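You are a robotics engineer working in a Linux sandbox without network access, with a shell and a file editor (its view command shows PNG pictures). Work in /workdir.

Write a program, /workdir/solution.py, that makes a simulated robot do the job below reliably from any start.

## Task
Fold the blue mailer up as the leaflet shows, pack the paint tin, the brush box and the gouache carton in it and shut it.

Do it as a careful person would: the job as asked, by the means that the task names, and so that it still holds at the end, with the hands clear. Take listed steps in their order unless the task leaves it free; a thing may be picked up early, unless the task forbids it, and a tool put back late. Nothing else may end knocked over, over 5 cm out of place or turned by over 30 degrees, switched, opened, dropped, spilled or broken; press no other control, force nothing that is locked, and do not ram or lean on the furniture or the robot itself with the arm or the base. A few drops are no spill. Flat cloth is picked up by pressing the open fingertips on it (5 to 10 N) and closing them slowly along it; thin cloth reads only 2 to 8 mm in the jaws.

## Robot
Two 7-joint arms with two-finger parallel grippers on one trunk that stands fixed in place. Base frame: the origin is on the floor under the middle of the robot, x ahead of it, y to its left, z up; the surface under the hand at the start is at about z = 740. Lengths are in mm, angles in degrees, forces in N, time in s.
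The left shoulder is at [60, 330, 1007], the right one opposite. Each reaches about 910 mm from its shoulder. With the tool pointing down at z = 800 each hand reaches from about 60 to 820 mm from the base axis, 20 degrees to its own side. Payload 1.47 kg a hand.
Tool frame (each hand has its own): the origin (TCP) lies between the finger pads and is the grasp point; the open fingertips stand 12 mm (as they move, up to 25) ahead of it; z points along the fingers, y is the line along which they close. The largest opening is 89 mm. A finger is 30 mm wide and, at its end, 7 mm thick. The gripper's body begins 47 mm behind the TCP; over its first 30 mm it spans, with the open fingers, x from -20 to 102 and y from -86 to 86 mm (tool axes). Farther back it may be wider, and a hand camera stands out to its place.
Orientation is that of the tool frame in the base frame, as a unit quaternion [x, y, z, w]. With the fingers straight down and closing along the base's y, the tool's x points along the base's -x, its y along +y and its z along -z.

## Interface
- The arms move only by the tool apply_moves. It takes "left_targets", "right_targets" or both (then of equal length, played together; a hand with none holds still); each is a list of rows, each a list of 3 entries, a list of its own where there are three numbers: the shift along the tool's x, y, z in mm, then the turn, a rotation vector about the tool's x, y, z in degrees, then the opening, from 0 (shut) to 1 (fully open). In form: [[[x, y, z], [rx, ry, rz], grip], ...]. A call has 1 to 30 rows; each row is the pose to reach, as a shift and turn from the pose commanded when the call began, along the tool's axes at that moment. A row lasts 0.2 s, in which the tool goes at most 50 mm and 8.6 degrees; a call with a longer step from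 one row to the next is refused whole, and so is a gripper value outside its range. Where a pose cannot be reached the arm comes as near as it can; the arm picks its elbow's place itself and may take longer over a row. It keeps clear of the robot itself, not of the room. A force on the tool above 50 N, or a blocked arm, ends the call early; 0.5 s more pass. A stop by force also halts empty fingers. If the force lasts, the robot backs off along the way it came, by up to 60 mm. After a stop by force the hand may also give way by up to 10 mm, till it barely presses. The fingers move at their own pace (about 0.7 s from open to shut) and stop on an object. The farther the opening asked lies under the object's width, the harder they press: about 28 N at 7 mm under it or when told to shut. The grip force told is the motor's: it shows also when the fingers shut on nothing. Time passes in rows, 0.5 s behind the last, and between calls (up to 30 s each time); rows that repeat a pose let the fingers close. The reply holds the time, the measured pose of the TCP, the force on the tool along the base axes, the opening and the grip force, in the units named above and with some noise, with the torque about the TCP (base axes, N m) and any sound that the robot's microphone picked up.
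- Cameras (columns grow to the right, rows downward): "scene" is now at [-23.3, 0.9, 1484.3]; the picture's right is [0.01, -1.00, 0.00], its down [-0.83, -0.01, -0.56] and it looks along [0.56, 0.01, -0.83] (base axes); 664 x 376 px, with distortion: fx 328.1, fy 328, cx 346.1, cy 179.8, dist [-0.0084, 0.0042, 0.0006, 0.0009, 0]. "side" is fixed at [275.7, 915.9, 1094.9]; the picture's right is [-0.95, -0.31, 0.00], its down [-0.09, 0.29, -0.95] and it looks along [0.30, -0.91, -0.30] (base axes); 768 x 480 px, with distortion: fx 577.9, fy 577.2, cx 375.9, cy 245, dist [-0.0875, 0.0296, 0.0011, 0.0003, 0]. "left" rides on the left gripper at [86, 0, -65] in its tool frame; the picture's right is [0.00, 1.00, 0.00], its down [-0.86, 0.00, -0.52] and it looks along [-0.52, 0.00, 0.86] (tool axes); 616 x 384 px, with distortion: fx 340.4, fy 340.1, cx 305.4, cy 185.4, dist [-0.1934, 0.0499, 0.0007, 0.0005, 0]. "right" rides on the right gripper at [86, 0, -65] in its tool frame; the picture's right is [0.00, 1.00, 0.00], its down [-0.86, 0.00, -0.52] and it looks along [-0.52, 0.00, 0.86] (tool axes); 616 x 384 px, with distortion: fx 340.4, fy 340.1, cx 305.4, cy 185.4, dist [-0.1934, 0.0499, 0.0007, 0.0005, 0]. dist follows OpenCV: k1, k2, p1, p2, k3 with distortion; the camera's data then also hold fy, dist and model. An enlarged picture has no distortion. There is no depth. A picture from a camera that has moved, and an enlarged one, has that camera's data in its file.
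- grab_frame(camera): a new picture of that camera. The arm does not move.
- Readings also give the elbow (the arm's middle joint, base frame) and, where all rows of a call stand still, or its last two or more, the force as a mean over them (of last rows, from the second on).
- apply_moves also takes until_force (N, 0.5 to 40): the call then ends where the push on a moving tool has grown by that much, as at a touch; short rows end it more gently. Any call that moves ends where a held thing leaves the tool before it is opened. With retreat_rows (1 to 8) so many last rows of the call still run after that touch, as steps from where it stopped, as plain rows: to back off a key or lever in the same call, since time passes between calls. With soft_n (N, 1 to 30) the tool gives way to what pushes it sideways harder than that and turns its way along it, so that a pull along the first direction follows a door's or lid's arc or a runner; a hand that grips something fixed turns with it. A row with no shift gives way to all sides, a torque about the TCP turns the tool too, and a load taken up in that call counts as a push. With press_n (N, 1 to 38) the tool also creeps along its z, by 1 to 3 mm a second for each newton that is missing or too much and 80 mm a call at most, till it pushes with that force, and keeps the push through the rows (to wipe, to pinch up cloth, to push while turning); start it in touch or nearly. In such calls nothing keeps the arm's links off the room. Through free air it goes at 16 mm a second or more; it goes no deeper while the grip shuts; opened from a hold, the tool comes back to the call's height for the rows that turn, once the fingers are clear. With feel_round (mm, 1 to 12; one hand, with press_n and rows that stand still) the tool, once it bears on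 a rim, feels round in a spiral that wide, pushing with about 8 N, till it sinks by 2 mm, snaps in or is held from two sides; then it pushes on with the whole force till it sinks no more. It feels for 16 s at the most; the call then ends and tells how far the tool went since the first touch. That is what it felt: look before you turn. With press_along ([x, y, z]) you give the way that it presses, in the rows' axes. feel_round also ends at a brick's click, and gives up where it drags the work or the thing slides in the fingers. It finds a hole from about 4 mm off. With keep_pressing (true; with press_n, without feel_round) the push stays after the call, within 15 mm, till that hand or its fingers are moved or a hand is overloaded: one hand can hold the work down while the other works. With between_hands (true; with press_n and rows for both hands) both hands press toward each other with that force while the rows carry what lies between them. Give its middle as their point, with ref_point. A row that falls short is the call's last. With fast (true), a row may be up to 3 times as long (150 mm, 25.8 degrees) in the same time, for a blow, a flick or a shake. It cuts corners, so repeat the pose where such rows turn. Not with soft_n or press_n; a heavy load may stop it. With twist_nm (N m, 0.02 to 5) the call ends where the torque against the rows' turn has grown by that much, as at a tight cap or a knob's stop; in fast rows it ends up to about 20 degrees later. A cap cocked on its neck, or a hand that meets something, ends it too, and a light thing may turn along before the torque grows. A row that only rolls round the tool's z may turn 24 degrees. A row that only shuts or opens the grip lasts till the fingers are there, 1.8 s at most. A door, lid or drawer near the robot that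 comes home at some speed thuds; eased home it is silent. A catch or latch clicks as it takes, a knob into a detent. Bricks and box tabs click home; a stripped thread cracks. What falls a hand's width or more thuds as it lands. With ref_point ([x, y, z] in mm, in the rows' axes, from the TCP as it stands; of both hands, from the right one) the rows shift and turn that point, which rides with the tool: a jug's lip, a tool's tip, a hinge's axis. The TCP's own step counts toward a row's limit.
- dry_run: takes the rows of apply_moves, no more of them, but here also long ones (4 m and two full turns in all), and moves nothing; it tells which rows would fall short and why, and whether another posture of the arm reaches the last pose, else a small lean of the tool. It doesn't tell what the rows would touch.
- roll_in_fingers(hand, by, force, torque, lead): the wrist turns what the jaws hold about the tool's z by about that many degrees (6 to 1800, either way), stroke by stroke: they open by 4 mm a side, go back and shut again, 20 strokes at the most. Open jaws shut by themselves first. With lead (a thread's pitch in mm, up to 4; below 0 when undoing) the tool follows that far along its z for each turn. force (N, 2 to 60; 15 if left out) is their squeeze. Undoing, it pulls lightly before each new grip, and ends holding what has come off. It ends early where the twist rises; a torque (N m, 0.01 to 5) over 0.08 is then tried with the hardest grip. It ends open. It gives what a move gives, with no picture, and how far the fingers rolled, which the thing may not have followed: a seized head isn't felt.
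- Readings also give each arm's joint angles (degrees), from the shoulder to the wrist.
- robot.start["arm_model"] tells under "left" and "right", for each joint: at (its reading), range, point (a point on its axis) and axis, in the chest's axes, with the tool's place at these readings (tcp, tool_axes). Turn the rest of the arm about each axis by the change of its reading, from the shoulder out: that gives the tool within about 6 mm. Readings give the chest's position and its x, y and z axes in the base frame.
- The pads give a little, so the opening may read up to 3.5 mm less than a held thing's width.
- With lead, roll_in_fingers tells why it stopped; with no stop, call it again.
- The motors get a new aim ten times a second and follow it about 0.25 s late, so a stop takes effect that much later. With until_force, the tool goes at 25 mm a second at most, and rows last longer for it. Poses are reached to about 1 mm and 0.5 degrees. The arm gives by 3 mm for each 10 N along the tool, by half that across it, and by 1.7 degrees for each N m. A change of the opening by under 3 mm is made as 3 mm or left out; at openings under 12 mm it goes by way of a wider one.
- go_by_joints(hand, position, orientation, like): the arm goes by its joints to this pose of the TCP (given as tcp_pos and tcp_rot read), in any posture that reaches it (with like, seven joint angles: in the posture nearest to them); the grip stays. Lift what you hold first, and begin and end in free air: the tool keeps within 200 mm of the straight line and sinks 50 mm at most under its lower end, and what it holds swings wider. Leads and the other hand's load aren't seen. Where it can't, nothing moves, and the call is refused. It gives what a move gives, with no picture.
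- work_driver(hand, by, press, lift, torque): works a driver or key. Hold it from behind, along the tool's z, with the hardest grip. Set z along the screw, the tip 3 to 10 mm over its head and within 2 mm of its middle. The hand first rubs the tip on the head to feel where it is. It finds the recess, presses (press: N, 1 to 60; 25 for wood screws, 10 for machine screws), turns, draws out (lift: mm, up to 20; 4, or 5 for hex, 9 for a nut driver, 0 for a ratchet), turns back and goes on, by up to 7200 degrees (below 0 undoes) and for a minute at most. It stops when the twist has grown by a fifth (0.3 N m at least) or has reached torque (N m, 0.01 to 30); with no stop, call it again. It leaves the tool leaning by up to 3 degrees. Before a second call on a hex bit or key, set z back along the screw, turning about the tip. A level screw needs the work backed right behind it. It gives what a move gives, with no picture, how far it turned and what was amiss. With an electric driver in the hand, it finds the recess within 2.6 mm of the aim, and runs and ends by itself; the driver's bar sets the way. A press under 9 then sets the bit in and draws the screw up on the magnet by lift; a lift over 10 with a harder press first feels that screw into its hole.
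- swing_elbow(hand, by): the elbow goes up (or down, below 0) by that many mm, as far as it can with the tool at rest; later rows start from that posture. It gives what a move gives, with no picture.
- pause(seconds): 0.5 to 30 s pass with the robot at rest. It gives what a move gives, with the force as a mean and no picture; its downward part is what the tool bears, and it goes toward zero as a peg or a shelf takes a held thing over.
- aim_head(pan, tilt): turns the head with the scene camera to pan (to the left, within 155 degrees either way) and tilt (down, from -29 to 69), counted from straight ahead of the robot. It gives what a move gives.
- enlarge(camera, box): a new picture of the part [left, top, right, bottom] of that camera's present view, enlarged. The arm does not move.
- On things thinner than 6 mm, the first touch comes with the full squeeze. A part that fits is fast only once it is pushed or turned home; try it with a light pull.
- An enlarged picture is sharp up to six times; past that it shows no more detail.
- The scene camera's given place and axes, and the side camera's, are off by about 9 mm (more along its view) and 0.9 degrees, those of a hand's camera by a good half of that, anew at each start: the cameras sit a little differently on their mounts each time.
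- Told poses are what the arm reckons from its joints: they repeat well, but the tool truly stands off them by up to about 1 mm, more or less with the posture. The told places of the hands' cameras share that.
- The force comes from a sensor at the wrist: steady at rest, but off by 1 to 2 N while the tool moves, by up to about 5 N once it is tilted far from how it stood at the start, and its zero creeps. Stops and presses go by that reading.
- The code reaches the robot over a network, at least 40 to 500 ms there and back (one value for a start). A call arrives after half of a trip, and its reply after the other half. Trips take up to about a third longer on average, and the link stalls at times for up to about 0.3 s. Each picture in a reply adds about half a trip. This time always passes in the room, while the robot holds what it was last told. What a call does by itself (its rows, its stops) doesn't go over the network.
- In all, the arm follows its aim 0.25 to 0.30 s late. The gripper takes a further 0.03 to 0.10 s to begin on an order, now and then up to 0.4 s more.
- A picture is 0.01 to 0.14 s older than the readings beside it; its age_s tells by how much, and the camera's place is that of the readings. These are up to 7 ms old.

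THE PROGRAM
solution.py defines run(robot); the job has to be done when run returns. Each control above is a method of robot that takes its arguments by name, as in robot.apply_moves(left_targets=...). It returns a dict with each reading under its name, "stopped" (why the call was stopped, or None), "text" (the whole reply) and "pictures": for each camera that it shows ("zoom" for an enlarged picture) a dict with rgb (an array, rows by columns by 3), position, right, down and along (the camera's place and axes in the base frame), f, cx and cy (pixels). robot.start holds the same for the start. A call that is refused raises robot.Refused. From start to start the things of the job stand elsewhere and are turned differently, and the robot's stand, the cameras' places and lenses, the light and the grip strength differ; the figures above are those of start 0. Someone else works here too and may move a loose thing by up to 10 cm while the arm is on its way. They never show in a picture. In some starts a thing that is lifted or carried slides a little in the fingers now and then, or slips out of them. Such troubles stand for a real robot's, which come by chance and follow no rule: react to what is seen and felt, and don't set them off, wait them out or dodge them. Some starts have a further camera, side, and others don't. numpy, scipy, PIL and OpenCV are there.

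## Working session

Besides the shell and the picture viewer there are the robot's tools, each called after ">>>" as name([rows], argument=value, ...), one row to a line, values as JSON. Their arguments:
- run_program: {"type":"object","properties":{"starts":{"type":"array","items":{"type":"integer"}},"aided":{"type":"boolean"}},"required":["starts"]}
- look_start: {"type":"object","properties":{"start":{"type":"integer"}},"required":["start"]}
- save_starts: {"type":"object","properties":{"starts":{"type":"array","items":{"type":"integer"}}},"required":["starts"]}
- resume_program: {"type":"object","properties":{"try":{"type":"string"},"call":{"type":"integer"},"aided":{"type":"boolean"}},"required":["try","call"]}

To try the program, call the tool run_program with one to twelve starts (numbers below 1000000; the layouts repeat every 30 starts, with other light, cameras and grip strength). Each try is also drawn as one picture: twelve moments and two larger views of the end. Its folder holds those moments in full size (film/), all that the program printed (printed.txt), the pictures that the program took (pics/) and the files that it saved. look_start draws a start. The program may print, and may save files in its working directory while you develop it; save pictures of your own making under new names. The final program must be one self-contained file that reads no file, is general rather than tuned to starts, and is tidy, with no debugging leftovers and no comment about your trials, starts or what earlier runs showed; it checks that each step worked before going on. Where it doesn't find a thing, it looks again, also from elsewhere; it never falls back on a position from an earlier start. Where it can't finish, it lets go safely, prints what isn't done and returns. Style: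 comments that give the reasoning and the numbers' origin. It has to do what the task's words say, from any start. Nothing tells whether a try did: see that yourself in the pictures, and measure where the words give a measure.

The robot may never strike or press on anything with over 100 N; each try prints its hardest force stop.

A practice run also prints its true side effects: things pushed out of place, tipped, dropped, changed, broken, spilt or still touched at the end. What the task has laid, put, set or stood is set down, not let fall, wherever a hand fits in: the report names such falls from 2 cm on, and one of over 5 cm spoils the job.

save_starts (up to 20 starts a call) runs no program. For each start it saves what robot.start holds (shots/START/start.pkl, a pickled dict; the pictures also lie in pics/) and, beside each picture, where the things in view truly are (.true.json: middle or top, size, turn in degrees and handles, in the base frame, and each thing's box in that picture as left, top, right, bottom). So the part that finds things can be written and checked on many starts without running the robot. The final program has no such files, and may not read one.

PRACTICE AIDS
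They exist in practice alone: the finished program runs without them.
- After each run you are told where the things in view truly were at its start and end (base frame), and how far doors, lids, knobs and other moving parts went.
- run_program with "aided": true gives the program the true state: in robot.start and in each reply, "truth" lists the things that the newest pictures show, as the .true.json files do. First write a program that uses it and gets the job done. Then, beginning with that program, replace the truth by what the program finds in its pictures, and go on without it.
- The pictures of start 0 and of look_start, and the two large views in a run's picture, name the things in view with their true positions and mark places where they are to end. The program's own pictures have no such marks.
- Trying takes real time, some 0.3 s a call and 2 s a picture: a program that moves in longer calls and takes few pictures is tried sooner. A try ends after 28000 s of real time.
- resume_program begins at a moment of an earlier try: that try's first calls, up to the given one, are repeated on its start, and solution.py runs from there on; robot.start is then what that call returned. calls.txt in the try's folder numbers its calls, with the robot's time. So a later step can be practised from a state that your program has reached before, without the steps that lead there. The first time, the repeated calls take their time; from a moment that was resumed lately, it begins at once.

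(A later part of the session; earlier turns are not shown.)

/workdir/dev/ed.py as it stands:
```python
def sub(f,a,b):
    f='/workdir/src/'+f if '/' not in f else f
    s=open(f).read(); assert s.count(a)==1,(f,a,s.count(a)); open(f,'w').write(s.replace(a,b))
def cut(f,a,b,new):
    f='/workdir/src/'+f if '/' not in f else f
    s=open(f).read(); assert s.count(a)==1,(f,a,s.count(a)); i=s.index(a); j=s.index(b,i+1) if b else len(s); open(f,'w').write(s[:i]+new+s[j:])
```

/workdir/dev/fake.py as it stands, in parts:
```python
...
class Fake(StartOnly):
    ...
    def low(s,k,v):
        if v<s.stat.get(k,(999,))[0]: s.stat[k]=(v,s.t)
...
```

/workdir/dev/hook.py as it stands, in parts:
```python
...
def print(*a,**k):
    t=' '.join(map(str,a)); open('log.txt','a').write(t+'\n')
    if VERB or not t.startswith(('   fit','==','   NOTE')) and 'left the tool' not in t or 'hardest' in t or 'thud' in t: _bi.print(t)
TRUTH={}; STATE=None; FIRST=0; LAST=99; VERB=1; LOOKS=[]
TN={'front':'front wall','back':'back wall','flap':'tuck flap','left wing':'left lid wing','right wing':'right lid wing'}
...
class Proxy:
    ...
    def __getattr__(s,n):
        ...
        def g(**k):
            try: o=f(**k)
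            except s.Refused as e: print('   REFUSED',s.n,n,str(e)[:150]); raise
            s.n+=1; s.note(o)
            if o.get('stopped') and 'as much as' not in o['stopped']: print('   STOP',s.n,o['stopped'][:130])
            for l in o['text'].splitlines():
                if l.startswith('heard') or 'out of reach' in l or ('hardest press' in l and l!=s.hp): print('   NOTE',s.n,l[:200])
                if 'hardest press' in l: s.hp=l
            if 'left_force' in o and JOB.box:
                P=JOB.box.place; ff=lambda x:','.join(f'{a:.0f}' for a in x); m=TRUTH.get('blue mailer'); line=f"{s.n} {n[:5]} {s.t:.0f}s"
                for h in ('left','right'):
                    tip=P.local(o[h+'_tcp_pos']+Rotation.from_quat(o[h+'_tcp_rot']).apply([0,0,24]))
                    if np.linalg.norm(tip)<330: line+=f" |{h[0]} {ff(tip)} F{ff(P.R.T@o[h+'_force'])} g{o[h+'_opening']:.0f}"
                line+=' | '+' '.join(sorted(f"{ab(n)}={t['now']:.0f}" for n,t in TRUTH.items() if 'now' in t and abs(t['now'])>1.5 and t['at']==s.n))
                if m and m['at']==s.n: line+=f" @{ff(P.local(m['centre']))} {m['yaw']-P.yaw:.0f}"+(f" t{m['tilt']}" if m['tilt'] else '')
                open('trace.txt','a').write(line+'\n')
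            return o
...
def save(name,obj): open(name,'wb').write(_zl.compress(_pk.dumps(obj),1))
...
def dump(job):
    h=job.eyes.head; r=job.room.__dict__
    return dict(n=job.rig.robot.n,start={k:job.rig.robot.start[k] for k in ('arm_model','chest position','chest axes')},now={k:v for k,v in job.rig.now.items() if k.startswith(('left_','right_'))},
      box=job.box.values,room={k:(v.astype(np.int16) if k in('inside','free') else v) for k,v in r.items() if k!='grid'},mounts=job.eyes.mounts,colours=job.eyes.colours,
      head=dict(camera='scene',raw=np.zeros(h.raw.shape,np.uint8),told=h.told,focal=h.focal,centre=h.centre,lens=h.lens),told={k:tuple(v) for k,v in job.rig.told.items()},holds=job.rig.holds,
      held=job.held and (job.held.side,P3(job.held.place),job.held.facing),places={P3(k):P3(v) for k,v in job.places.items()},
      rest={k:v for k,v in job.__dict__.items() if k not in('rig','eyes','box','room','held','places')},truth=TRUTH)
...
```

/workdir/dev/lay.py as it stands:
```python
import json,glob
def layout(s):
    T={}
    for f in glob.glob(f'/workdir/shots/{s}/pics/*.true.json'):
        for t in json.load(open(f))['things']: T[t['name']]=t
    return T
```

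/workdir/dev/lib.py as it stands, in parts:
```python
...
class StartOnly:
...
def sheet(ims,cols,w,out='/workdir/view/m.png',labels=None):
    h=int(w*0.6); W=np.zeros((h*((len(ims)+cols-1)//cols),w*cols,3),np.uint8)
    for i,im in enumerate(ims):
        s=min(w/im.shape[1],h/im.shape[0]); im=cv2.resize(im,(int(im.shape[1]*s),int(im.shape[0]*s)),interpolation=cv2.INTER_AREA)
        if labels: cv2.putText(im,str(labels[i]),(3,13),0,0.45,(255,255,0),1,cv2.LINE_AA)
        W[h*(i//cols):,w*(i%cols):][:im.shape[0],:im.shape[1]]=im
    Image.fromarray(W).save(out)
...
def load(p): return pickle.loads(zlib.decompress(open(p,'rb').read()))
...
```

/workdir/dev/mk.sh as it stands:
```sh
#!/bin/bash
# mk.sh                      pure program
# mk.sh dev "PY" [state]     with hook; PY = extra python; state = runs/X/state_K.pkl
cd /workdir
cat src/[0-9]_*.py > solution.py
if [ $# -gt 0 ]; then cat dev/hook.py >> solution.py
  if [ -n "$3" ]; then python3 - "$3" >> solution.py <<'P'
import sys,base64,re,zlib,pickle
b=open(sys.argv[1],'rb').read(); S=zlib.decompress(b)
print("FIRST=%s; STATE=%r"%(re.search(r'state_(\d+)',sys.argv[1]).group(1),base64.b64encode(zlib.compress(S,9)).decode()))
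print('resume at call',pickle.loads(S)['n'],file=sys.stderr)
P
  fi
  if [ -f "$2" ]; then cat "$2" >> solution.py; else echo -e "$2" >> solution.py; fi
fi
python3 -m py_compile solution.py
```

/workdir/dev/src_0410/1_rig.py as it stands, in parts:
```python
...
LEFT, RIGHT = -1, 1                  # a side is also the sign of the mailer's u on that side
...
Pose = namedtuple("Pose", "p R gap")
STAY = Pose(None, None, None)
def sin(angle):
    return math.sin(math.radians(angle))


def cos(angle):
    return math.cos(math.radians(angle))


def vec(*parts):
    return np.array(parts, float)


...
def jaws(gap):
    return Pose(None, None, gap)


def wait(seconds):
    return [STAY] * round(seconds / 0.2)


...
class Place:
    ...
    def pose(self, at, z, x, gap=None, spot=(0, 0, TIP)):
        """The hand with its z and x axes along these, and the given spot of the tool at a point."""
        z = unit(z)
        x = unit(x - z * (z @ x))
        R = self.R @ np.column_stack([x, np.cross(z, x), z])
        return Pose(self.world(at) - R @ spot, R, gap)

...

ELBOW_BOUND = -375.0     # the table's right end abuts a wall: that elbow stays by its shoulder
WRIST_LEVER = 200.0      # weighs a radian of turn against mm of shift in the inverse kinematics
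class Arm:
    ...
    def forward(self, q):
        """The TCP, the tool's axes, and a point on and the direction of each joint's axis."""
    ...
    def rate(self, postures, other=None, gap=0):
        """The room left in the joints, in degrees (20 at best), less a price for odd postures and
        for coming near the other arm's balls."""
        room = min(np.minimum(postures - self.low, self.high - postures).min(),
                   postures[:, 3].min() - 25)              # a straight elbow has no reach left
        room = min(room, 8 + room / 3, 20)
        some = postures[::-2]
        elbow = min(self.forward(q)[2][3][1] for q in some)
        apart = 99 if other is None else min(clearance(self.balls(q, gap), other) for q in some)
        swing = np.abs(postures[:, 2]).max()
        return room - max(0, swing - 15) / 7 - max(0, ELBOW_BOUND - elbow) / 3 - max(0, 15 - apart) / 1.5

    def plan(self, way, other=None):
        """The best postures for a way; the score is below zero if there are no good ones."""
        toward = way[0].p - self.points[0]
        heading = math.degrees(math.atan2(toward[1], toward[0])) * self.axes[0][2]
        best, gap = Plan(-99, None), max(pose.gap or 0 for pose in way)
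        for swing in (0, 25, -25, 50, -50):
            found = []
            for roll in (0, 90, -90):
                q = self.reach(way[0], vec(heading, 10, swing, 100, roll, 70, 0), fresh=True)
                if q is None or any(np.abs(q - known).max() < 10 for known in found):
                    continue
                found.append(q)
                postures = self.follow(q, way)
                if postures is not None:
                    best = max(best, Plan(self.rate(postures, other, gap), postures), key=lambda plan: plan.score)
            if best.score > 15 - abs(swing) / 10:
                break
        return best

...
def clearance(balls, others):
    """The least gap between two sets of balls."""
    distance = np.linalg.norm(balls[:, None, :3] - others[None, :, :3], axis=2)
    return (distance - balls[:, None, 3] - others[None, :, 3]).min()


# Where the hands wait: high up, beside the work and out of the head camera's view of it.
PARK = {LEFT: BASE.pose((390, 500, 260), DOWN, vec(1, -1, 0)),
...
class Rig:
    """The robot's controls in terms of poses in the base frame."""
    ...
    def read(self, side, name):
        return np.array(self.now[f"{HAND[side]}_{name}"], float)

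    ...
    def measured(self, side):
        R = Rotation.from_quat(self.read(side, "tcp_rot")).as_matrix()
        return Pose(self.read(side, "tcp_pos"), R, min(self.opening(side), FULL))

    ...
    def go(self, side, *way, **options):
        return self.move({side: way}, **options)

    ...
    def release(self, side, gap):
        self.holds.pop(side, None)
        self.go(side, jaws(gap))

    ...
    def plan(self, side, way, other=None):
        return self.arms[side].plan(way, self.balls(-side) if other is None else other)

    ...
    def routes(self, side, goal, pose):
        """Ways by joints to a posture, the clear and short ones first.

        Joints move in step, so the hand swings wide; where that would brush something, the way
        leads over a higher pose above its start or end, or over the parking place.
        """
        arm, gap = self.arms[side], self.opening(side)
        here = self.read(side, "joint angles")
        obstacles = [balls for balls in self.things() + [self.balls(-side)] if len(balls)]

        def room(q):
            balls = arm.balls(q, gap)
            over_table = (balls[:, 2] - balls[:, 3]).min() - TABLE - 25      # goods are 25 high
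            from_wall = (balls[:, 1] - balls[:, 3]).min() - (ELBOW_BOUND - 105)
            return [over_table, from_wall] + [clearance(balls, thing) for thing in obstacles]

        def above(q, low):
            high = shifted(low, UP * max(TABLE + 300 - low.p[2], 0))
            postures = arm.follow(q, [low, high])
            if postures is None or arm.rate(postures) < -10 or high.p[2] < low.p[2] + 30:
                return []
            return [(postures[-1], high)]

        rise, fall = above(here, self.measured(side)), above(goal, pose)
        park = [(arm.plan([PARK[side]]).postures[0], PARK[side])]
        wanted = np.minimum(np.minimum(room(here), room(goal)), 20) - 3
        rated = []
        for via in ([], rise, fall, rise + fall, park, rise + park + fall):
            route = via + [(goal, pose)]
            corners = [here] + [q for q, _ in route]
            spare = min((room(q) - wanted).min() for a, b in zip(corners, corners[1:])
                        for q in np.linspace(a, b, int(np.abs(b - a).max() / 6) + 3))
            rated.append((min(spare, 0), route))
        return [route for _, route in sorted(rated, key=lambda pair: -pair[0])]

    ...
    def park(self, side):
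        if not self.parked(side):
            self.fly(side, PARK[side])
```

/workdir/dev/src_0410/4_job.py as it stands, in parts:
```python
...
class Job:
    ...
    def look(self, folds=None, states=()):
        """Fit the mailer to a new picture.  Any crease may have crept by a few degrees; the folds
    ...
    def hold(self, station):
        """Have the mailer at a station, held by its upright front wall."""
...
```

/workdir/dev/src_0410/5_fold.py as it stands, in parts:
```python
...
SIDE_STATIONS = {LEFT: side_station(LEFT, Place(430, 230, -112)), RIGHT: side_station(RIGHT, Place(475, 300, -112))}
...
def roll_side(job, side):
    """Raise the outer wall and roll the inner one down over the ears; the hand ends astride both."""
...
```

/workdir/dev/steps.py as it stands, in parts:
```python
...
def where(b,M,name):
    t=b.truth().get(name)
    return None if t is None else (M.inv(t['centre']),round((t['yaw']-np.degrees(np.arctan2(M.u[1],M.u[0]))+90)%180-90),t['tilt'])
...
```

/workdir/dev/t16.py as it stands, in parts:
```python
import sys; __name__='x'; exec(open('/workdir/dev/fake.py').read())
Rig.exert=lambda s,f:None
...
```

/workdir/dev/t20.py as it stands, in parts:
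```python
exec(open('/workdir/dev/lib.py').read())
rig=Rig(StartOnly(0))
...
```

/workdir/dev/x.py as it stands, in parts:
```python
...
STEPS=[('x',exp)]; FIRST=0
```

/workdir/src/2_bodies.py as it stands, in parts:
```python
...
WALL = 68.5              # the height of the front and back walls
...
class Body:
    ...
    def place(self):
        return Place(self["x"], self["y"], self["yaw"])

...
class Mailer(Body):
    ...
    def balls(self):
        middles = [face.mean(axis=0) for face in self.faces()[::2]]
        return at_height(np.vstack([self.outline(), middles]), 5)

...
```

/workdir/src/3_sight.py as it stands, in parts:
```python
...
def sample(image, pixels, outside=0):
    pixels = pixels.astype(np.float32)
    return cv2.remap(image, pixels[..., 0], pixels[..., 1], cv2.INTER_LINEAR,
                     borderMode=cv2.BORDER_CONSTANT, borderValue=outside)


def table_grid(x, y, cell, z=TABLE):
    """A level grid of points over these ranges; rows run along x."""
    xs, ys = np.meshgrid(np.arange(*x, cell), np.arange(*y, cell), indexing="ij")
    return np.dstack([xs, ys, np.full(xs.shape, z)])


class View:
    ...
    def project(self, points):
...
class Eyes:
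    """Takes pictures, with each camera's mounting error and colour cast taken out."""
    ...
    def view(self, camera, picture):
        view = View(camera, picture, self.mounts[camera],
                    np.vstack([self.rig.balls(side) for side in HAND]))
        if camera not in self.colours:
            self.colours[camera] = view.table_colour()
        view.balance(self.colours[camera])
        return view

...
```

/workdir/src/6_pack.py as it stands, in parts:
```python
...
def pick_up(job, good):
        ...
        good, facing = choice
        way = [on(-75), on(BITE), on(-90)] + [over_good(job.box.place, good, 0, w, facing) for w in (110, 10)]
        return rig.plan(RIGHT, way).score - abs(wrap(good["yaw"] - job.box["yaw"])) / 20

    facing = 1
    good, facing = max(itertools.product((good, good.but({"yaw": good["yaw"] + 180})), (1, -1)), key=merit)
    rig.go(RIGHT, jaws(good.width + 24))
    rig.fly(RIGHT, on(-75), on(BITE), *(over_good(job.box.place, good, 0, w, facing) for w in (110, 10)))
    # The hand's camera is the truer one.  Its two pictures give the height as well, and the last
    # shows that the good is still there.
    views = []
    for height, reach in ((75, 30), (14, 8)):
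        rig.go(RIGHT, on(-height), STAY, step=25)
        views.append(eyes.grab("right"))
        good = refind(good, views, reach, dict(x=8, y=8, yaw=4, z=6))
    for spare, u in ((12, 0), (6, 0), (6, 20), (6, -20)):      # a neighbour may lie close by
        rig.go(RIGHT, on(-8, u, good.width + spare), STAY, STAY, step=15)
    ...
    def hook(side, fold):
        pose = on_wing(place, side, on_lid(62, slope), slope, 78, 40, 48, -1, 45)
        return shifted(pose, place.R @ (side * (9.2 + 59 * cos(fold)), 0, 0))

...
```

>>> run_program(starts=[3], aided=true)

```text
start 3: the program crashed; ended at 9 s after 6 calls; force stops 0; side effects: none; picture: runs/072_start3/film.png
truly, at the start (base frame, mm): blue mailer middle [581.0, 255.0, 741.0], turned -71.0 degrees; paint tin middle [638.0, -282.0, 757.0], turned 142.0 degrees; blue mailer inside top [585.0, 256.0, 743.0], turned -71.0 degrees; brush box middle [686.0, -221.0, 757.0], turned 142.0 degrees; gouache carton middle [727.0, -168.0, 757.0], turned 142.0 degrees; blue mailer front wall middle [491.0, 224.0, 741.0], turned to 0.0 degrees (shut 90.0, open 0.0); blue mailer left front ear middle [451.0, 345.0, 741.0], turned to -0.0 degrees (shut 90.0, open 0.0); blue mailer right front ear middle [533.0, 103.0, 741.0], turned to -0.0 degrees (shut 90.0, open 0.0); blue mailer left outer wall middle [537.0, 385.0, 741.0], turned to 0.0 degrees (shut 90.0, open 0.0); goods board middle [681.0, -227.0, 744.0], turned 142.0 degrees; blue mailer left wall top middle [525.0, 421.0, 741.0], turned to 0.0 degrees (shut 90.0, open 0.0); blue mailer right outer wall middle [626.0, 124.0, 741.0], turned to 0.0 degrees (shut 90.0, open 0.0); blue mailer left inner wall middle [512.0, 456.0,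 741.0], turned to 0.0 degrees (shut 90.0, open 0.0); blue mailer right inner wall middle [650.0, 53.0, 741.0], turned to 0.0 degrees (shut 90.0, open 0.0); blue mailer right wall top middle [638.0, 88.0, 741.0], turned to 0.0 degrees (shut 90.0, open 0.0); blue mailer back wall middle [672.0, 286.0, 741.0], turned to -0.0 degrees (shut 90.0, open 0.0)
truly, at the end (base frame, mm): blue mailer middle [581.0, 255.0, 741.0], turned -71.0 degrees; paint tin middle [638.0, -282.0, 757.0], turned 142.0 degrees; blue mailer inside top [585.0, 256.0, 743.0], turned -71.0 degrees; brush box middle [686.0, -221.0, 757.0], turned 142.0 degrees; gouache carton middle [727.0, -168.0, 757.0], turned 142.0 degrees; blue mailer left inner wall middle [512.0, 456.0, 741.0], turned to 0.0 degrees (shut 90.0, open 0.0); blue mailer left wall top middle [525.0, 421.0, 741.0], turned to 0.0 degrees (shut 90.0, open 0.0); blue mailer left front ear middle [451.0, 345.0, 741.0], turned to -0.0 degrees (shut 90.0, open 0.0); blue mailer left outer wall middle [537.0, 385.0, 741.0], turned to 0.0 degrees (shut 90.0, open 0.0); blue mailer left back ear middle [630.0, 406.0, 741.0], turned to 0.0 degrees (shut 90.0, open 0.0); goods board middle [681.0, -227.0, 744.0], turned 142.0 degrees; blue mailer front wall middle [491.0, 224.0, 741.0], turned to 0.0 degrees (shut 90.0, open 0.0); blue mailer right front ear middle [533.0, 103.0, 741.0], turned to -0.0 degrees (shut 90.0, open 0.0); blue mailer left lid wing middle [724.0, 428.0, 741.0], turned to 0.0 degrees (shut 90.0, open 0.0); blue mailer right inner wall middle [650.0, 53.0, 741.0], turned to 0.0 degrees (shut 90.0, open 0.0)
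truly, parts that move: blue mailer front wall turns from 90 (shut) to 0 (open) degrees: 0 at the start, 0 to 0 on the way, 0 at the end; blue mailer left front ear turns from 90 (shut) to 0 (open) degrees: -0 at the start, -0 to -0 on the way, -0 at the end; blue mailer right front ear turns from 90 (shut) to 0 (open) degrees: -0 at the start, -0 to -0 on the way, -0 at the end; blue mailer left outer wall turns from 90 (shut) to 0 (open) degrees: 0 at the start, 0 to 0 on the way, 0 at the end; blue mailer left wall top turns from 90 (shut) to 0 (open) degrees: 0 at the start, 0 to 0 on the way, 0 at the end; blue mailer right outer wall turns from 90 (shut) to 0 (open) degrees: 0 at the start, 0 to 0 on the way, 0 at the end; blue mailer left inner wall turns from 90 (shut) to 0 (open) degrees: 0 at the start, 0 to 0 on the way, 0 at the end; blue mailer right inner wall turns from 90 (shut) to 0 (open) degrees: 0 at the start, 0 to 0 on the way, 0 at the end
   STOP 2 stopped (right hand): the arm was blocked; the commanded pose is now the measured one
time_s: 3.0
left_tcp_pos: [402.3, 229.1, 1049.8]
left_tcp_rot: [0.0, 1.0, 0.0, 0.0]
left_force: [0.1, -0.1, 0.0]
left_moment: [0.02, 0.01, 0.0]
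left_opening: 88.9
left_grip_force: 0.1
left_joint angles: [43.0, -25.9, -21.4, 126.3, -9.4, 78.2, -154.5]
left_elbow: [12.1, 401.0, 1292.1]
right_tcp_pos: [430.5, -191.2, 1032.0]
right_tcp_rot: [0.323, 0.946, 0.011, -0.007]
right_force: [-0.3, -0.2, -0.1]
right_moment: [0.02, -0.04, -0.01]
right_opening: 88.9
right_grip_force: 0.1
right_joint angles: [43.1, -17.5, -20.5, 122.9, -4.7, 73.4, -117.5]
right_elbow: [42.0, -372.1, 1301.0]
the right forearm leant on something, up to 18 N
chest position: [0.1, 0.4, 1007.1]
chest axes: [[1.0, 0.0, -0.0002], [0.0, 1.0, -0.0004], [0.0002, 0.0004, 1.0]]
head pan, tilt: [3.0, 53.9]
stops so far: 1
stopped (right hand): the arm was blocked; the commanded pose is now the measured one
[  43.1  -17.5  -20.5  122.9   -4.7   73.4 -117.5] [  58.4 -408.  1297.1   62. ]
   STOP 3 stopped (right hand): the arm was blocked (forearm on something outside); the commanded pose is now the measured one
   NOTE 3 hardest press of base, trunk or arm so far: 36 N
Traceback (most recent call last):
  File "solution.py", line 1934, in run
    _run(r); print(angles())
    ~~~~^^^
  File "solution.py", line 1831, in run
    step(job)
    ~~~~^^^^^
  File "solution.py", line 1930, in f
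    save(f'state_{k+1}.pkl',dump(job))
                            ~~~~^^^^^
  File "solution.py", line 1908, in dump
    h=job.eyes.head; r=job.room.__dict__
                       ^^^^^^^^^^^^^^^^^
AttributeError: 'NoneType' object has no attribute '__dict__'. Did you mean: '__dir__'?
```

```bash
cd /workdir; ls runs/072_start3/pics; python3 - <<'E'
exec(open('dev/lib.py').read())
ims=[np.array(Image.open(p).convert('RGB')) for p in sorted(glob.glob('runs/072_start3/pics/00[1-9]*scene.png'))[-1:]+sorted(glob.glob('runs/072_start3/film/*'))[4:7]]
sheet(ims,2,700)
print(json.load(open(glob.glob('shots/3/pics/*scene.true.json')[0])).keys(), list(layout(3)))
E
```

```text
000_left.json
000_left.png
000_right.json
000_right.png
000_scene.json
000_scene.png
000_side.json
000_side.png
007_scene.json
007_scene.png
dict_keys(['time_s', 'things']) ['blue mailer', 'paint tin', 'blue mailer inside', 'brush box', 'gouache carton', 'blue mailer front wall', 'blue mailer left front ear', 'blue mailer right front ear', 'blue mailer left outer wall', 'goods board', 'blue mailer left wall top', 'blue mailer right outer wall', 'blue mailer left inner wall', 'blue mailer right inner wall', 'blue mailer right wall top', 'blue mailer back wall']
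```

View /workdir/view/m.png

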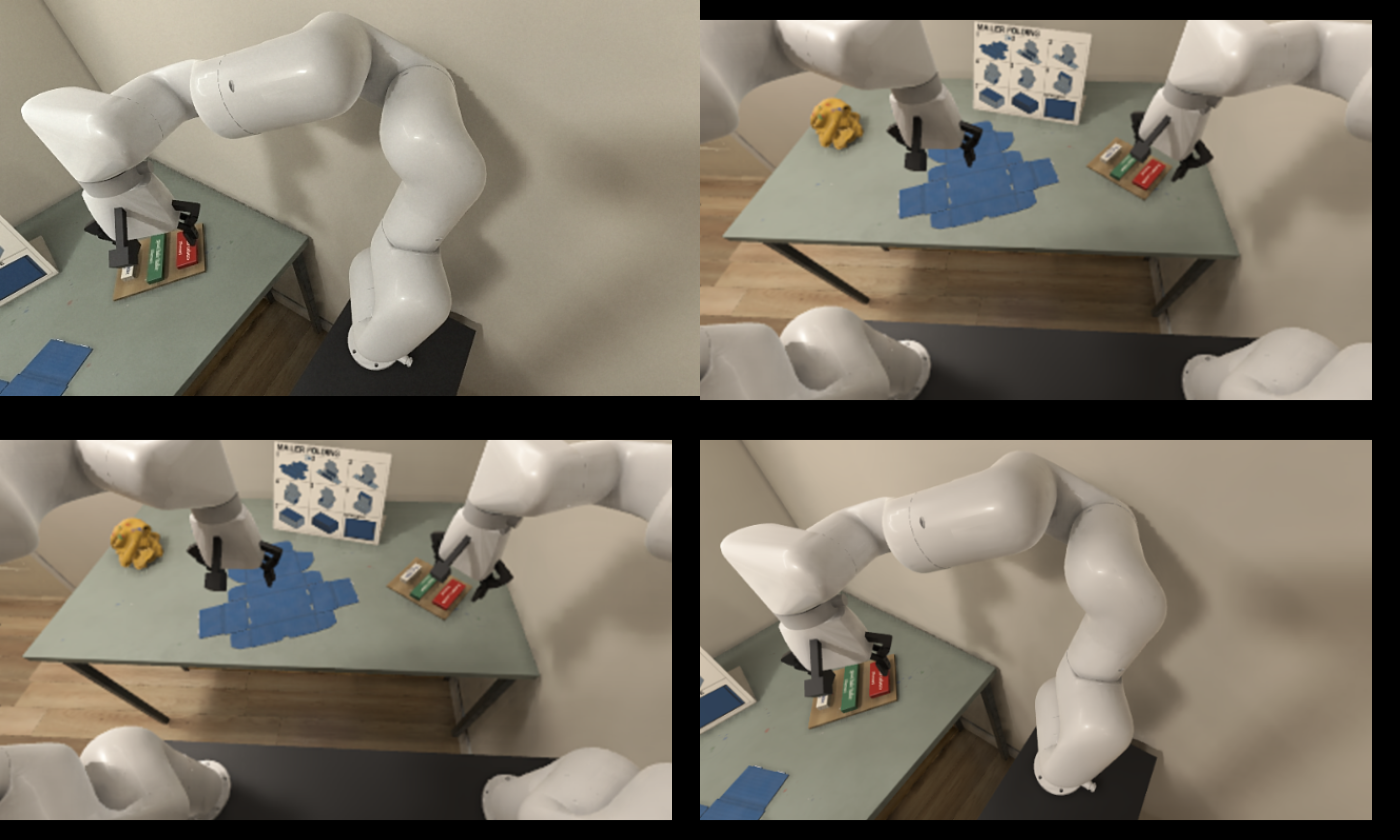

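```bash
cd /workdir; export OMP_NUM_THREADS=1; cat > dev/wall.py <<'E'
exec(open('/workdir/dev/lib.py').read())
ims=[]
for n in range(30):
    r=StartOnly(n); rig=Rig(r); eyes=Eyes(rig); v=eyes.view('scene',r.start['pictures']['scene'])
    g=table_grid((150,1150),(-800,-300),2.5); im=sample(v.raw,v.project(g)); im=np.clip(im*(140/np.median(v.raw))**0.7,0,255).astype(np.uint8)
    b=rig.balls(RIGHT); ym=(b[:,1]-b[:,3]).min()
    im=np.ascontiguousarray(im[::-1,::-1])
    for y in (-400,-500,-600,-700): c=int((-300-y)/2.5); im[::4,c]=(255,0,0)
    cv2.putText(im,f'{n}:{ym:.0f}',(2,12),0,0.45,(255,255,0),1,cv2.LINE_AA); ims.append(cv2.resize(im,(160,320),interpolation=cv2.INTER_AREA))
Image.fromarray(np.vstack([np.hstack(ims[i:i+10]) for i in (0,10,20)])).save('/workdir/view/m.png')
E
python3 dev/wall.py
```

```text
(no output)
```

View /workdir/view/m.png

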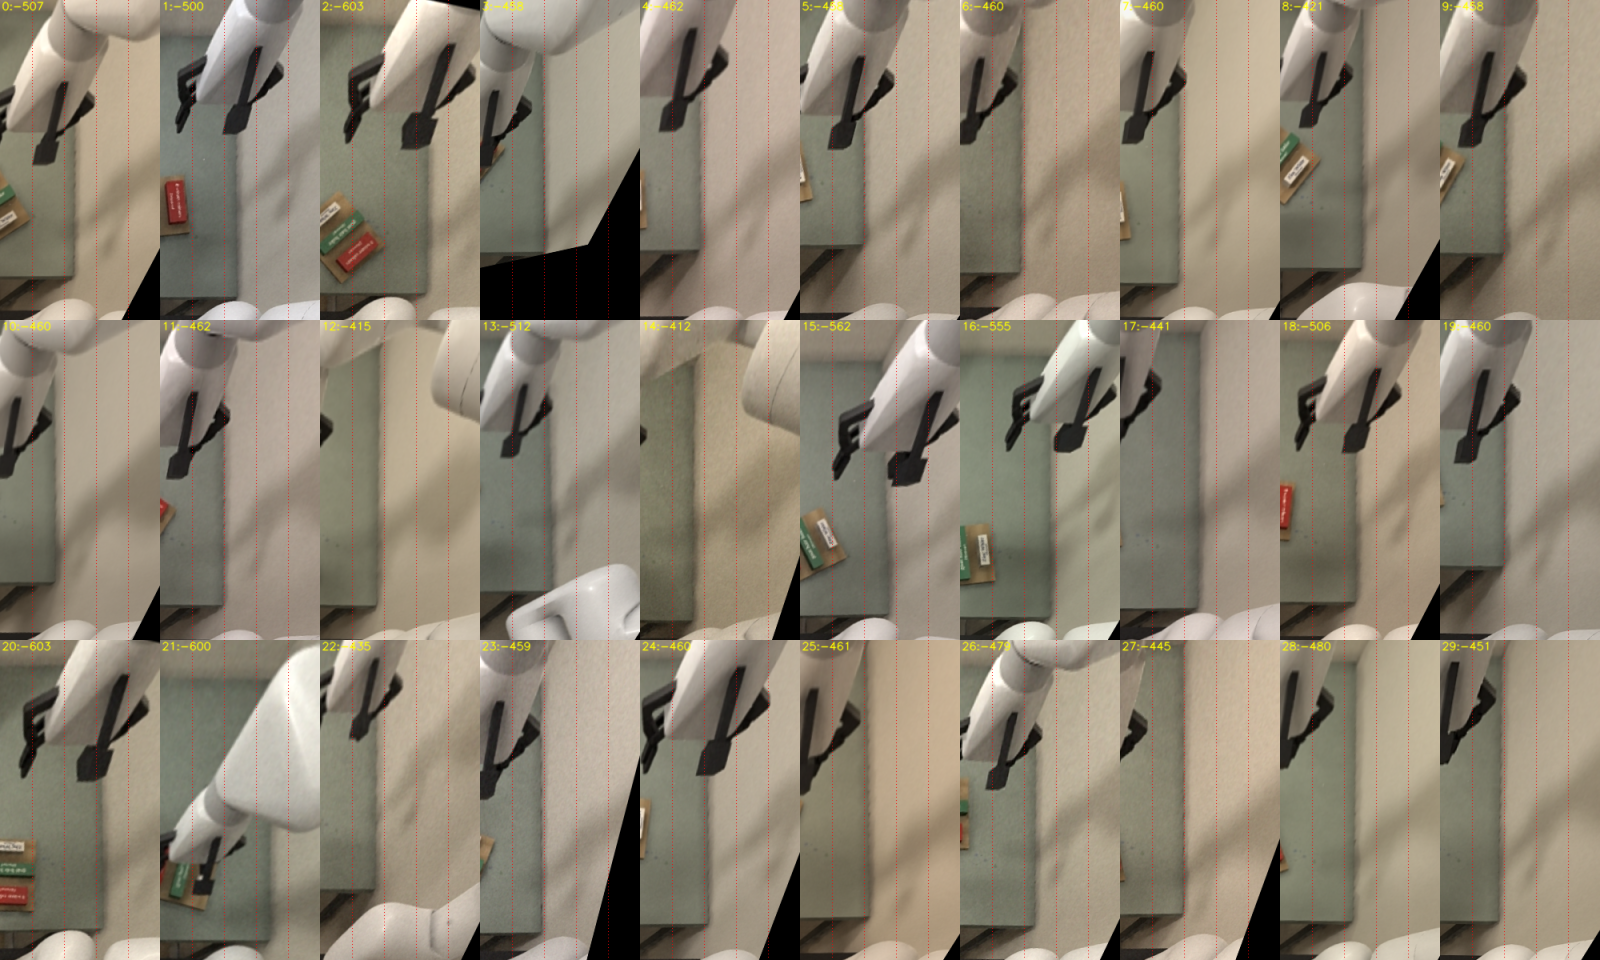

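```bash
cd /workdir; cat dev/fake.py; cat dev/ed.py; ls dev
```

```text
exec(open('/workdir/dev/lib.py').read())
class Fake(StartOnly):
    def __init__(s,n):
        super().__init__(n); r=Rig(s); s.arms=r.arms; s.q={k:r.read(k,'joint angles') for k in HAND}; s.cmd=dict(r.told); s.t=0; s.stat={}; s.job=None; s.f=0; s.via=0
    def low(s,k,v):
        if v<s.stat.get(k,(999,))[0]: s.stat[k]=(v,s.t)
    def check(s,side,kind):
        a=s.arms[side]; q=s.q[side]; B=a.balls(q,s.cmd[side].gap)
        s.low('jnt',np.minimum(q-a.low,a.high-q).min()); s.low('elb',q[3]-25)
        s.low('arm'+kind,clearance(B,s.arms[-side].balls(s.q[-side],s.cmd[-side].gap)))
        s.low('wall',(B[:,1]-B[:,3]).min()+480); s.low('tab',(B[:-8,2]-B[:-8,3]).min()-TABLE)
        if s.job.room is not None:
            tall=s.job.room.balls[s.job.room.balls[:,2]>TABLE+70]
            if len(tall): s.low('leaf',clearance(B,tall)+15)
            if kind=='F': s.low('boxF',clearance(B,s.job.box.balls()))
    def reply(s,stopped=None,text=''):
        o=dict(stopped=stopped,text=text,time_s=s.t); s.f=2-s.f
        for k,h in HAND.items():
            p,R,g=s.cmd[k]; o.update({h+'_tcp_pos':p,h+'_tcp_rot':Rotation.from_matrix(R).as_quat(),h+'_opening':4.5 if g<1 else g+(5 if round(g) in (31,21,47) else 0),h+'_joint angles':s.q[k],h+'_force':vec(s.t*3%17,0,0)})
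        return o
    def apply_moves(s,until_force=None,**k):
        T={side:k[h+'_targets'] for side,h in HAND.items() if h+'_targets' in k}; n=len(next(iter(T.values()))); c0=dict(s.cmd); text=''; stop=None
        if until_force and until_force<5: n=max(1,int(n*0.45 if until_force==2 else n*0.75)); stop='as much as was asked'
        for i in range(n):
            for side,rows in T.items():
                d,r,g=rows[i]; p,R,_=c0[side]; P=Pose(p+R@d,R@Rotation.from_rotvec(np.radians(r)).as_matrix(),g*FULL); assert 0<=g<=1,g
                assert np.linalg.norm(P.p-s.cmd[side].p)<=50 and np.linalg.norm(turn_of(P.R.T@s.cmd[side].R))<8.6
                q=s.arms[side].reach(P,s.q[side])
                if q is None: text='hand out of reach'; continue
                s.q[side]=q; s.cmd[side]=P
                if abs(P.gap-10)<0.01: text+='\nheard: click, click'
            if i%3==0 or i==n-1:
                for side in T: s.check(side,'')
        s.t+=0.2*n+1; return s.reply(stop,text)
    def go_by_joints(s,hand,position,orientation,like):
        side=LEFT if hand=='left' else RIGHT; q0=s.q[side]; q1=np.array(like)
        for q in np.linspace(q0,q1,int(abs(q1-q0).max()/8)+3): s.q[side]=q; s.check(side,'F')
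        s.cmd[side]=Pose(np.array(position),Rotation.from_quat(orientation).as_matrix(),s.cmd[side].gap); s.t+=2+abs(q1-q0).max()/60; return s.reply()
    def pause(s,seconds): s.t+=seconds+0.5; return s.reply()
    def aim_head(s,**k): return s.reply()
NAMES={'red':'paint tin','green':'brush box','white':'gouache carton'}
Rig.exert=lambda s,f:None
def test(n,only=None,verbose=False,shift=(0,0,0)):
    global find,fit
    r=Fake(n); job=Job(r); r.job=job; T=layout(n); m=T['blue mailer']
    job.box=Mailer(*m['centre'][:2],m['yaw']); v=job.eyes.view('scene',r.start['pictures']['scene']); job.room=Room([v],job.box)
    job.box=Mailer(*(vec(*m['centre'][:2],m['yaw'])+shift))
    job.rig.things=lambda:[job.box.balls(),job.room.balls]
    job.look=lambda *a,**k: job.box
    job.eyes.grab=lambda c:None
    def find(job,g):
        t=T.get(NAMES[g.colour]) or T['goods board']; return g.but(dict(x=t['centre'][0],y=t['centre'][1],yaw=t['yaw'],z=757)),None
    fit=lambda b,*a,**k: Fit(b,1,{})
    for side in (RIGHT,LEFT): job.rig.park(side)
    LIM=dict(jnt=6,elb=0,arm=5,armF=5,wall=0,tab=5,leaf=10,boxF=5); out=[]; t0=time.time()
    for name,step in STEPS[1:only]:
        r.stat={}
        try: step(job)
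        except Trouble as t: out.append(f'{name}: TROUBLE {t}'); break
        bad={k:round(v[0]) for k,v in r.stat.items() if verbose or v[0]<LIM[k]}
        if bad: out.append(f'{name[-22:]}: {bad}'.replace("'",''))
    print(n,f't={r.t:.0f} cpu={time.time()-t0:.0f}',' '.join(f'({p.x:.0f},{p.y:.0f},{p.yaw:.0f})' for p in job.places.values()),*out,sep='\n   ' if verbose else ' | ',flush=True)
if __name__=='__main__':
    for n in sys.argv[1:]: test(int(n),verbose=len(sys.argv)==2)
def sub(f,a,b):
    f='/workdir/src/'+f if '/' not in f else f
    s=open(f).read(); assert s.count(a)==1,(f,a,s.count(a)); open(f,'w').write(s.replace(a,b))
def cut(f,a,b,new):
    f='/workdir/src/'+f if '/' not in f else f
    s=open(f).read(); assert s.count(a)==1,(f,a,s.count(a)); i=s.index(a); j=s.index(b,i+1) if b else len(s); open(f,'w').write(s[:i]+new+s[j:])
base.py
e1.py
e10.py
e11.py
e12.py
e13.py
e2.py
e3.py
e4.py
e5.py
e6.py
e7.py
e8.py
e9.py
ed.py
fake.py
fitk.py
hook.py
kin.py
lay.py
lib.py
mk.sh
mont.py
out.sh
rect.py
rf.py
src_0410
steps.py
summ.py
t1.py
t10.py
t11.py
t12.py
t13.py
t14.py
t15.py
t16.py
t17.py
t18.py
t19.py
t2.py
t20.py
t3.py
t4.py
t5.py
t6.py
t7.py
t8.py
t9.py
tr.sh
v1.py
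vl.py
wall.py
x.py
x1.py
x2.py
```

```bash
cd /workdir; cp -r src dev/src_0530; export OMP_NUM_THREADS=1; python3 - <<'E'
exec(open('dev/ed.py').read())
sub('1_rig.py','ELBOW_BOUND = -375.0     # the table\'s right end abuts a wall: that elbow stays by its shoulder','RIGHT_BOUND = -450.0     # a wall runs along the table\'s right end: that elbow stays by its shoulder')
cut('1_rig.py','        some = postures[::-2]','    def plan(self, way','''        some = [self.balls(q, gap) for q in postures[::-2]]
        apart = 99 if other is None else min(clearance(balls, other) for balls in some)
        swing = np.abs(postures[:, 2]).max()
        return (room - max(0, swing - 15) / 7 - max(0, 15 - apart) / 1.5
                - max(0, 5 - min(map(wall_room, some))))

''')
sub('1_rig.py','''less a price for odd postures and
        for coming near the other arm's balls."""''','''less a price for odd postures and
        for coming near the wall or the other arm's balls."""''')
sub('1_rig.py','''# Where the hands wait''','''def wall_room(balls):
    return (balls[:, 1] - balls[:, 3]).min() - RIGHT_BOUND


# Where the hands wait''')
sub('1_rig.py','''            from_wall = (balls[:, 1] - balls[:, 3]).min() - (ELBOW_BOUND - 105)
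            return [over_table, from_wall] + [clearance(balls, thing) for thing in obstacles]
''','''            return [over_table, 20 + 3 * wall_room(balls)] + [clearance(balls, thing) for thing in obstacles]
''')
sub('1_rig.py','''        rise, fall = above(here, self.measured(side)), above(goal, pose)
''','''        def halfway(first):
            q = np.where(first, goal, here)
            return [(q, Pose(*arm.forward(q)[:2], None))]

        rise, fall = above(here, self.measured(side)), above(goal, pose)
        rolls = np.arange(7) % 2 == 0
''')
sub('1_rig.py','''        for via in ([], rise, fall, rise + fall, park, rise + park + fall):''','''        for via in ([], rise, fall, rise + fall, halfway(rolls), halfway(~rolls), park, rise + park + fall):''')
sub('1_rig.py','''        leads over a higher pose above its start or end, or over the parking place.''','''        leads over a higher pose above its start or end, or over the parking place, or the joints
        that roll and those that bend take turns.''')
f='/workdir/dev/fake.py'
sub(f,"s.low('wall',(B[:,1]-B[:,3]).min()+480)","s.low('wall'+kind,(B[:,1]-B[:,3]).min()+450)")
sub(f,"wall=0,","wall=-3,wallF=-3,")
sub(f,"    global find,fit\n","    global find,fit,refind,is_packed\n")
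sub(f,"z=757)),None","z=757))\n    refind=lambda g,*a,**k:g; seq=itertools.cycle((False,True)); is_packed=lambda *a:next(seq)")
sub(f,"    for side in (RIGHT,LEFT): job.rig.park(side)\n","")
sub(f,"    for name,step in STEPS[1:only]:","    for name,step in (('park',lambda job:[job.rig.park(s) for s in (RIGHT,LEFT)]),)+STEPS[1:only]:")
sub(f,"n=max(1,int(n*0.45 if until_force==2 else n*0.75))","n=max(1,int(n*0.45 if until_force==2 else n*0.9))")
sub(f,"4.5 if g<1 else","4.5 if g<1 else")
E
python3 dev/fake.py 3
```

```text
3
   t=299 cpu=16
   (450,245,-66) (430,230,-112) (475,300,-112)
   park: {jnt: 20, elb: 94, armF: 201, wallF: -8, tab: 205, leaf: 367, boxF: 267}
   ding up the front wall: {jnt: 50, elb: 47, arm: 42, wall: 7, tab: 60, leaf: 181, armF: 88, wallF: 4, boxF: 54}
   lding up the back wall: {jnt: 29, elb: 59, armF: 201, wallF: 6, tab: 22, leaf: 306, boxF: 61, arm: 95, wall: 58}
   lding in the left ears: {jnt: 44, elb: 40, armF: 101, wallF: 658, tab: 49, leaf: 267, boxF: 43, arm: 56, wall: 58}
   ding in the right ears: {jnt: 17, elb: 38, arm: 75, wall: 7, tab: 49, leaf: 233, armF: 78, wallF: 5, boxF: 39}
   locking the right side wall: TROUBLE the tabs did not click home
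```

```bash
cd /workdir; python3 - <<'E'
exec(open('dev/ed.py').read())
f='/workdir/dev/hook.py'
sub(f,"if l.startswith('heard') or 'out of reach' in l or","if l.startswith('heard') or 'out of reach' in l or 'leant' in l or")
sub(f,"or 'hardest' in t or 'thud' in t:","or 'hardest' in t or 'thud' in t or 'leant' in t:")
sub(f,"""F{ff(P.R.T@o[h+'_force'])} g{o[h+'_opening']:.0f}\"""","""F{ff(P.R.T@o[h+'_force'])} g{o[h+'_opening']:.0f}\"+(f" M{ff(100*P.R.T@o[h+'_moment'])} G{o[h+'_grip_force']:.0f}" if MOM else '')""")
sub(f,"VERB=1; LOOKS=[]","VERB=1; MOM=0; LOOKS=[]")
sub(f,"            if 'left_force' in o and JOB.box:","""            if 'left_force' in o:
                wr=wall_room(JOB.rig.arms[RIGHT].balls(np.array(o['right_joint angles']),o['right_opening']))
                if wr<-6 and s.n>1: print(f'   WALL {s.n} {wr:.0f}')
            if 'left_force' in o and JOB.box:""")
sub(f,"            save(f'state_{k+1}.pkl',dump(job))","            if job.room: save(f'state_{k+1}.pkl',dump(job))")
E
cat > dev/x.py <<'E'
def exp(job):
    rig=job.rig; side=RIGHT
    job.hold(SIDE_STATIONS[side]); box=job.look(); place=box.place
    roll_side(job,side)
    def leant(w,lean=20,gap=None):
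        return place.pose((side*99,-35,w),vec(0,-sin(lean),-cos(lean)),vec(0,-1,0),gap)
    rig.go(side, jaws(30), STAY, jaws(18), STAY)
    rig.go(side, leant(22), STAY, step=6, turn=5)
    rig.go(side, jaws(10), *wait(0.6))
    for w in np.arange(19,-12,-3):
        rig.go(side, leant(w), STAY, step=2)
        if rig.clicks>=2 or rig.read(side,'force')[2]>36: break
    rig.go(side, leant(22), STAY, step=6)
    rig.release(side,27)
    rig.go(side, leant(90,0), step=15)
STEPS=[('x',exp)]; FIRST=0; MOM=1
E
dev/mk.sh dev dev/x.py runs/071_start1/state_5.pkl
```

```text
resume at call 121
```

>>> resume_program(try="071_start1", call=121, aided=true)

```text
start 1: the program ran to its end; ended at 309 s after 25 calls; force stops 0; side effects: kit mailer front is still touched; picture: runs/073_start1/film.png
truly, at the start (base frame, mm): blue mailer middle [410.0, 220.0, 741.0], turned -149.0 degrees; paint tin middle [503.0, -342.0, 757.0], turned -174.0 degrees; blue mailer inside top [413.0, 217.0, 743.0], turned -149.0 degrees; brush box middle [495.0, -265.0, 757.0], turned -174.0 degrees; gouache carton middle [489.0, -198.0, 757.0], turned -174.0 degrees; goods board middle [496.0, -272.0, 744.0], turned -174.0 degrees; blue mailer back wall middle [460.0, 138.0, 741.0], turned to -0.0 degrees (shut 90.0, open 0.0); blue mailer lid middle [508.0, 57.0, 741.0], turned to 0.0 degrees (shut 90.0, open 0.0); blue mailer right back ear middle [350.0, 73.0, 741.0], turned to 0.0 degrees (shut 90.0, open 0.0); blue mailer right lid wing middle [408.0, -4.0, 741.0], turned to 0.0 degrees (shut 90.0, open 0.0); blue mailer left back ear middle [569.0, 204.0, 741.0], turned to 0.0 degrees (shut 90.0, open 0.0); blue mailer right outer wall middle [292.0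, 149.0, 741.0], turned to -0.0 degrees (shut 90.0, open 0.0); blue mailer left lid wing middle [610.0, 117.0, 741.0], turned to 0.0 degrees (shut 90.0, open 0.0); blue mailer tuck flap middle [555.0, -21.0, 741.0], turned to -0.0 degrees (shut 90.0, open 0.0); blue mailer right wall top middle [260.0, 130.0, 741.0], turned to 0.0 degrees (shut 90.0, open 0.0); blue mailer left outer wall middle [529.0, 291.0, 741.0], turned to 0.0 degrees (shut 90.0, open 0.0)
truly, at the end (base frame, mm): blue mailer middle [476.0, 302.0, 743.0], turned -112.0 degrees; paint tin middle [503.0, -342.0, 757.0], turned -174.0 degrees; blue mailer inside top [480.0, 300.0, 744.0], turned -112.0 degrees; brush box middle [495.0, -265.0, 757.0], turned -174.0 degrees; gouache carton middle [489.0, -198.0, 757.0], turned -174.0 degrees; blue mailer right wall top middle [440.0, 208.0, 812.0], turned to 79.6 degrees (shut 90.0, open 0.0); blue mailer left front ear middle [484.0, 412.0, 777.0], turned to 79.0 degrees (shut 90.0, open 0.0); blue mailer front wall middle [419.0, 325.0, 778.0], turned to 89.5 degrees (shut 90.0, open 0.0); blue mailer right front ear middle [408.0, 222.0, 776.0], turned to 89.6 degrees (shut 90.0, open 0.0); blue mailer right inner wall middle [441.0, 212.0, 779.0], turned to 99.7 degrees (shut 90.0, open 0.0); blue mailer right outer wall middle [438.0, 206.0, 777.0], turned to 89.7 degrees (shut 90.0, open 0.0); blue mailer right back ear middle [472.0, 196.0, 776.0], turned to 89.5 degrees (shut 90.0, open 0.0); blue mailer left back ear middle [548.0, 385.0, 777.0], turned to 81.5 degrees (shut 90.0, open 0.0); blue mailer left outer wall middle [528.0, 430.0, 743.0], turned to 0.6 degrees (shut 90.0, open 0.0); blue mailer right lid wing middle [511.0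, 161.0, 868.0], turned to 0.1 degrees (shut 90.0, open 0.0); blue mailer left wall top middle [542.0, 465.0, 744.0], turned to -0.0 degrees (shut 90.0, open 0.0)
truly, parts that move: blue mailer back wall turns from 90 (shut) to 0 (open) degrees: -0 at the start, -0 to 95.1 on the way, 87.7 at the end; blue mailer lid turns from 90 (shut) to 0 (open) degrees: 0 at the start, -46.4 to 26.6 on the way, -15.6 at the end; blue mailer right back ear turns from 90 (shut) to 0 (open) degrees: 0 at the start, -19.9 to 138.5 on the way, 89.5 at the end; blue mailer right lid wing turns from 90 (shut) to 0 (open) degrees: 0 at the start, 0 to 0.1 on the way, 0.1 at the end; blue mailer left back ear turns from 90 (shut) to 0 (open) degrees: 0 at the start, -42.3 to 140.5 on the way, 81.5 at the end; blue mailer right outer wall turns from 90 (shut) to 0 (open) degrees: -0 at the start, -0 to 90.3 on the way, 89.7 at the end; blue mailer left lid wing turns from 90 (shut) to 0 (open) degrees: 0 at the start, -2.7 to 39.4 on the way, -1.4 at the end; blue mailer tuck flap turns from 90 (shut) to 0 (open) degrees: -0 at the start, -0 to 0.3 on the way, 0.3 at the end
   fit 122 s0.91 (479,300,-112) e(3,-2,-0)t1 RBE=112/81
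   NOTE 143 heard: click, click
== 0 x n=146 t=308 
The mailer is folded, packed and shut.
BW=88 FW=90 LBE=82 LFE=79 RBE=90 RFE=90 RIW=100 ROW=90 RWT=80 lid=-16
```

```bash
cd /workdir; tail -18 runs/073*/trace.txt | sed 's/LBE=[0-9]* //; s/LFE=[0-9]* //; s/RFE=[0-9]* //; s/ apply//; s/|l[^|]*//' | cut -c1-170
```

```text
129 284s |r 97,-15,69 F-1,-0,2 g75 M-5,10,0 G1 | BW=81 FW=89 RBE=89 RIW=19 ROW=88 RWT=73 @0,-2,3 0 t1
130 286s |r 99,-15,25 F-1,-0,0 g75 M-2,8,0 G0 | BW=82 FW=88 RBE=89 RIW=69 ROW=88 RWT=72 @0,-2,3 0 t1
131 288s |r 99,-15,24 F-3,-0,-1 g18 M-5,9,-2 G1 | BW=82 FW=88 RBE=90 RIW=102 ROW=89 RWT=69 @3,-3,4 0 t1
132 290s |r 100,-35,22 F-1,1,2 g18 M14,8,-1 G1 | BW=82 FW=88 RBE=90 RIW=108 ROW=90 RWT=65 @1,-4,3 -1 t1
133 292s |r 100,-34,22 F1,1,1 g9 M7,-2,-1 G8 | BW=83 FW=88 RBE=90 RIW=114 ROW=90 RWT=66 @-0,-4,3 0 t1
134 293s |r 99,-34,21 F4,0,5 g9 M22,-6,2 G8 | BW=83 FW=89 RBE=90 RIW=114 ROW=90 RWT=66 @-0,-4,3 0 t1
135 294s |r 99,-34,19 F5,-0,7 g9 M20,-4,3 G7 | BW=83 FW=90 RBE=90 RIW=114 ROW=90 RWT=66 @-1,-3,3 0 t1
136 295s |r 99,-34,19 F6,1,10 g9 M15,-7,5 G8 | BW=83 FW=90 RBE=90 RIW=114 ROW=90 RWT=66 @-1,-3,3 0 t1
137 296s |r 99,-34,18 F7,0,12 g9 M5,-11,6 G8 | BW=83 FW=90 RBE=90 RIW=114 ROW=90 RWT=66 @-1,-3,3 0 t1
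138 298s |r 98,-34,15 F6,0,12 g9 M-1,-4,3 G8 | BW=83 FW=90 RBE=90 RIW=113 ROW=90 RWT=66 @-1,-3,3 0 t1
139 299s |r 98,-34,14 F8,0,15 g9 M0,-9,5 G8 | BW=83 FW=90 RBE=90 RIW=113 ROW=90 RWT=67 @-1,-3,3 0 t1
140 300s |r 98,-34,14 F10,-0,19 g9 M8,-13,6 G7 | BW=83 FW=90 RBE=90 RIW=111 ROW=90 RWT=69 @-1,-3,3 0 t1
141 301s |r 98,-34,13 F12,-1,23 g9 M18,-21,7 G8 | BW=83 FW=90 RBE=90 RIW=109 ROW=90 RWT=71 @-2,-4,3 0 t1
142 303s |r 97,-34,12 F15,-2,27 g9 M34,-28,9 G9 | BW=83 FW=90 RBE=90 RIW=104 ROW=90 RWT=76 @-2,-4,3 0 t1
143 304s |r 97,-34,12 F16,-1,30 g9 M39,-30,10 G9 | BW=84 FW=90 RBE=90 RIW=100 ROW=90 RWT=80 @-2,-4,3 0 t1
144 306s |r 101,-35,19 F2,2,1 g10 M30,-29,5 G8 | BW=88 FW=90 RBE=90 RIW=100 ROW=90 RWT=81 @1,-4,7 -1 t1
145 307s |r 99,-35,23 F0,-0,1 g27 M13,2,-1 G0 | BW=88 FW=90 RBE=90 RIW=100 ROW=90 RWT=80 @-0,-4,3 0 t1
146 308s |r 100,-35,90 F0,0,0 g27 M-4,3,-1 G0 | FW=90 RBE=90 RIW=100 ROW=90 RWT=80 @-0,-4,3 0 t1
```

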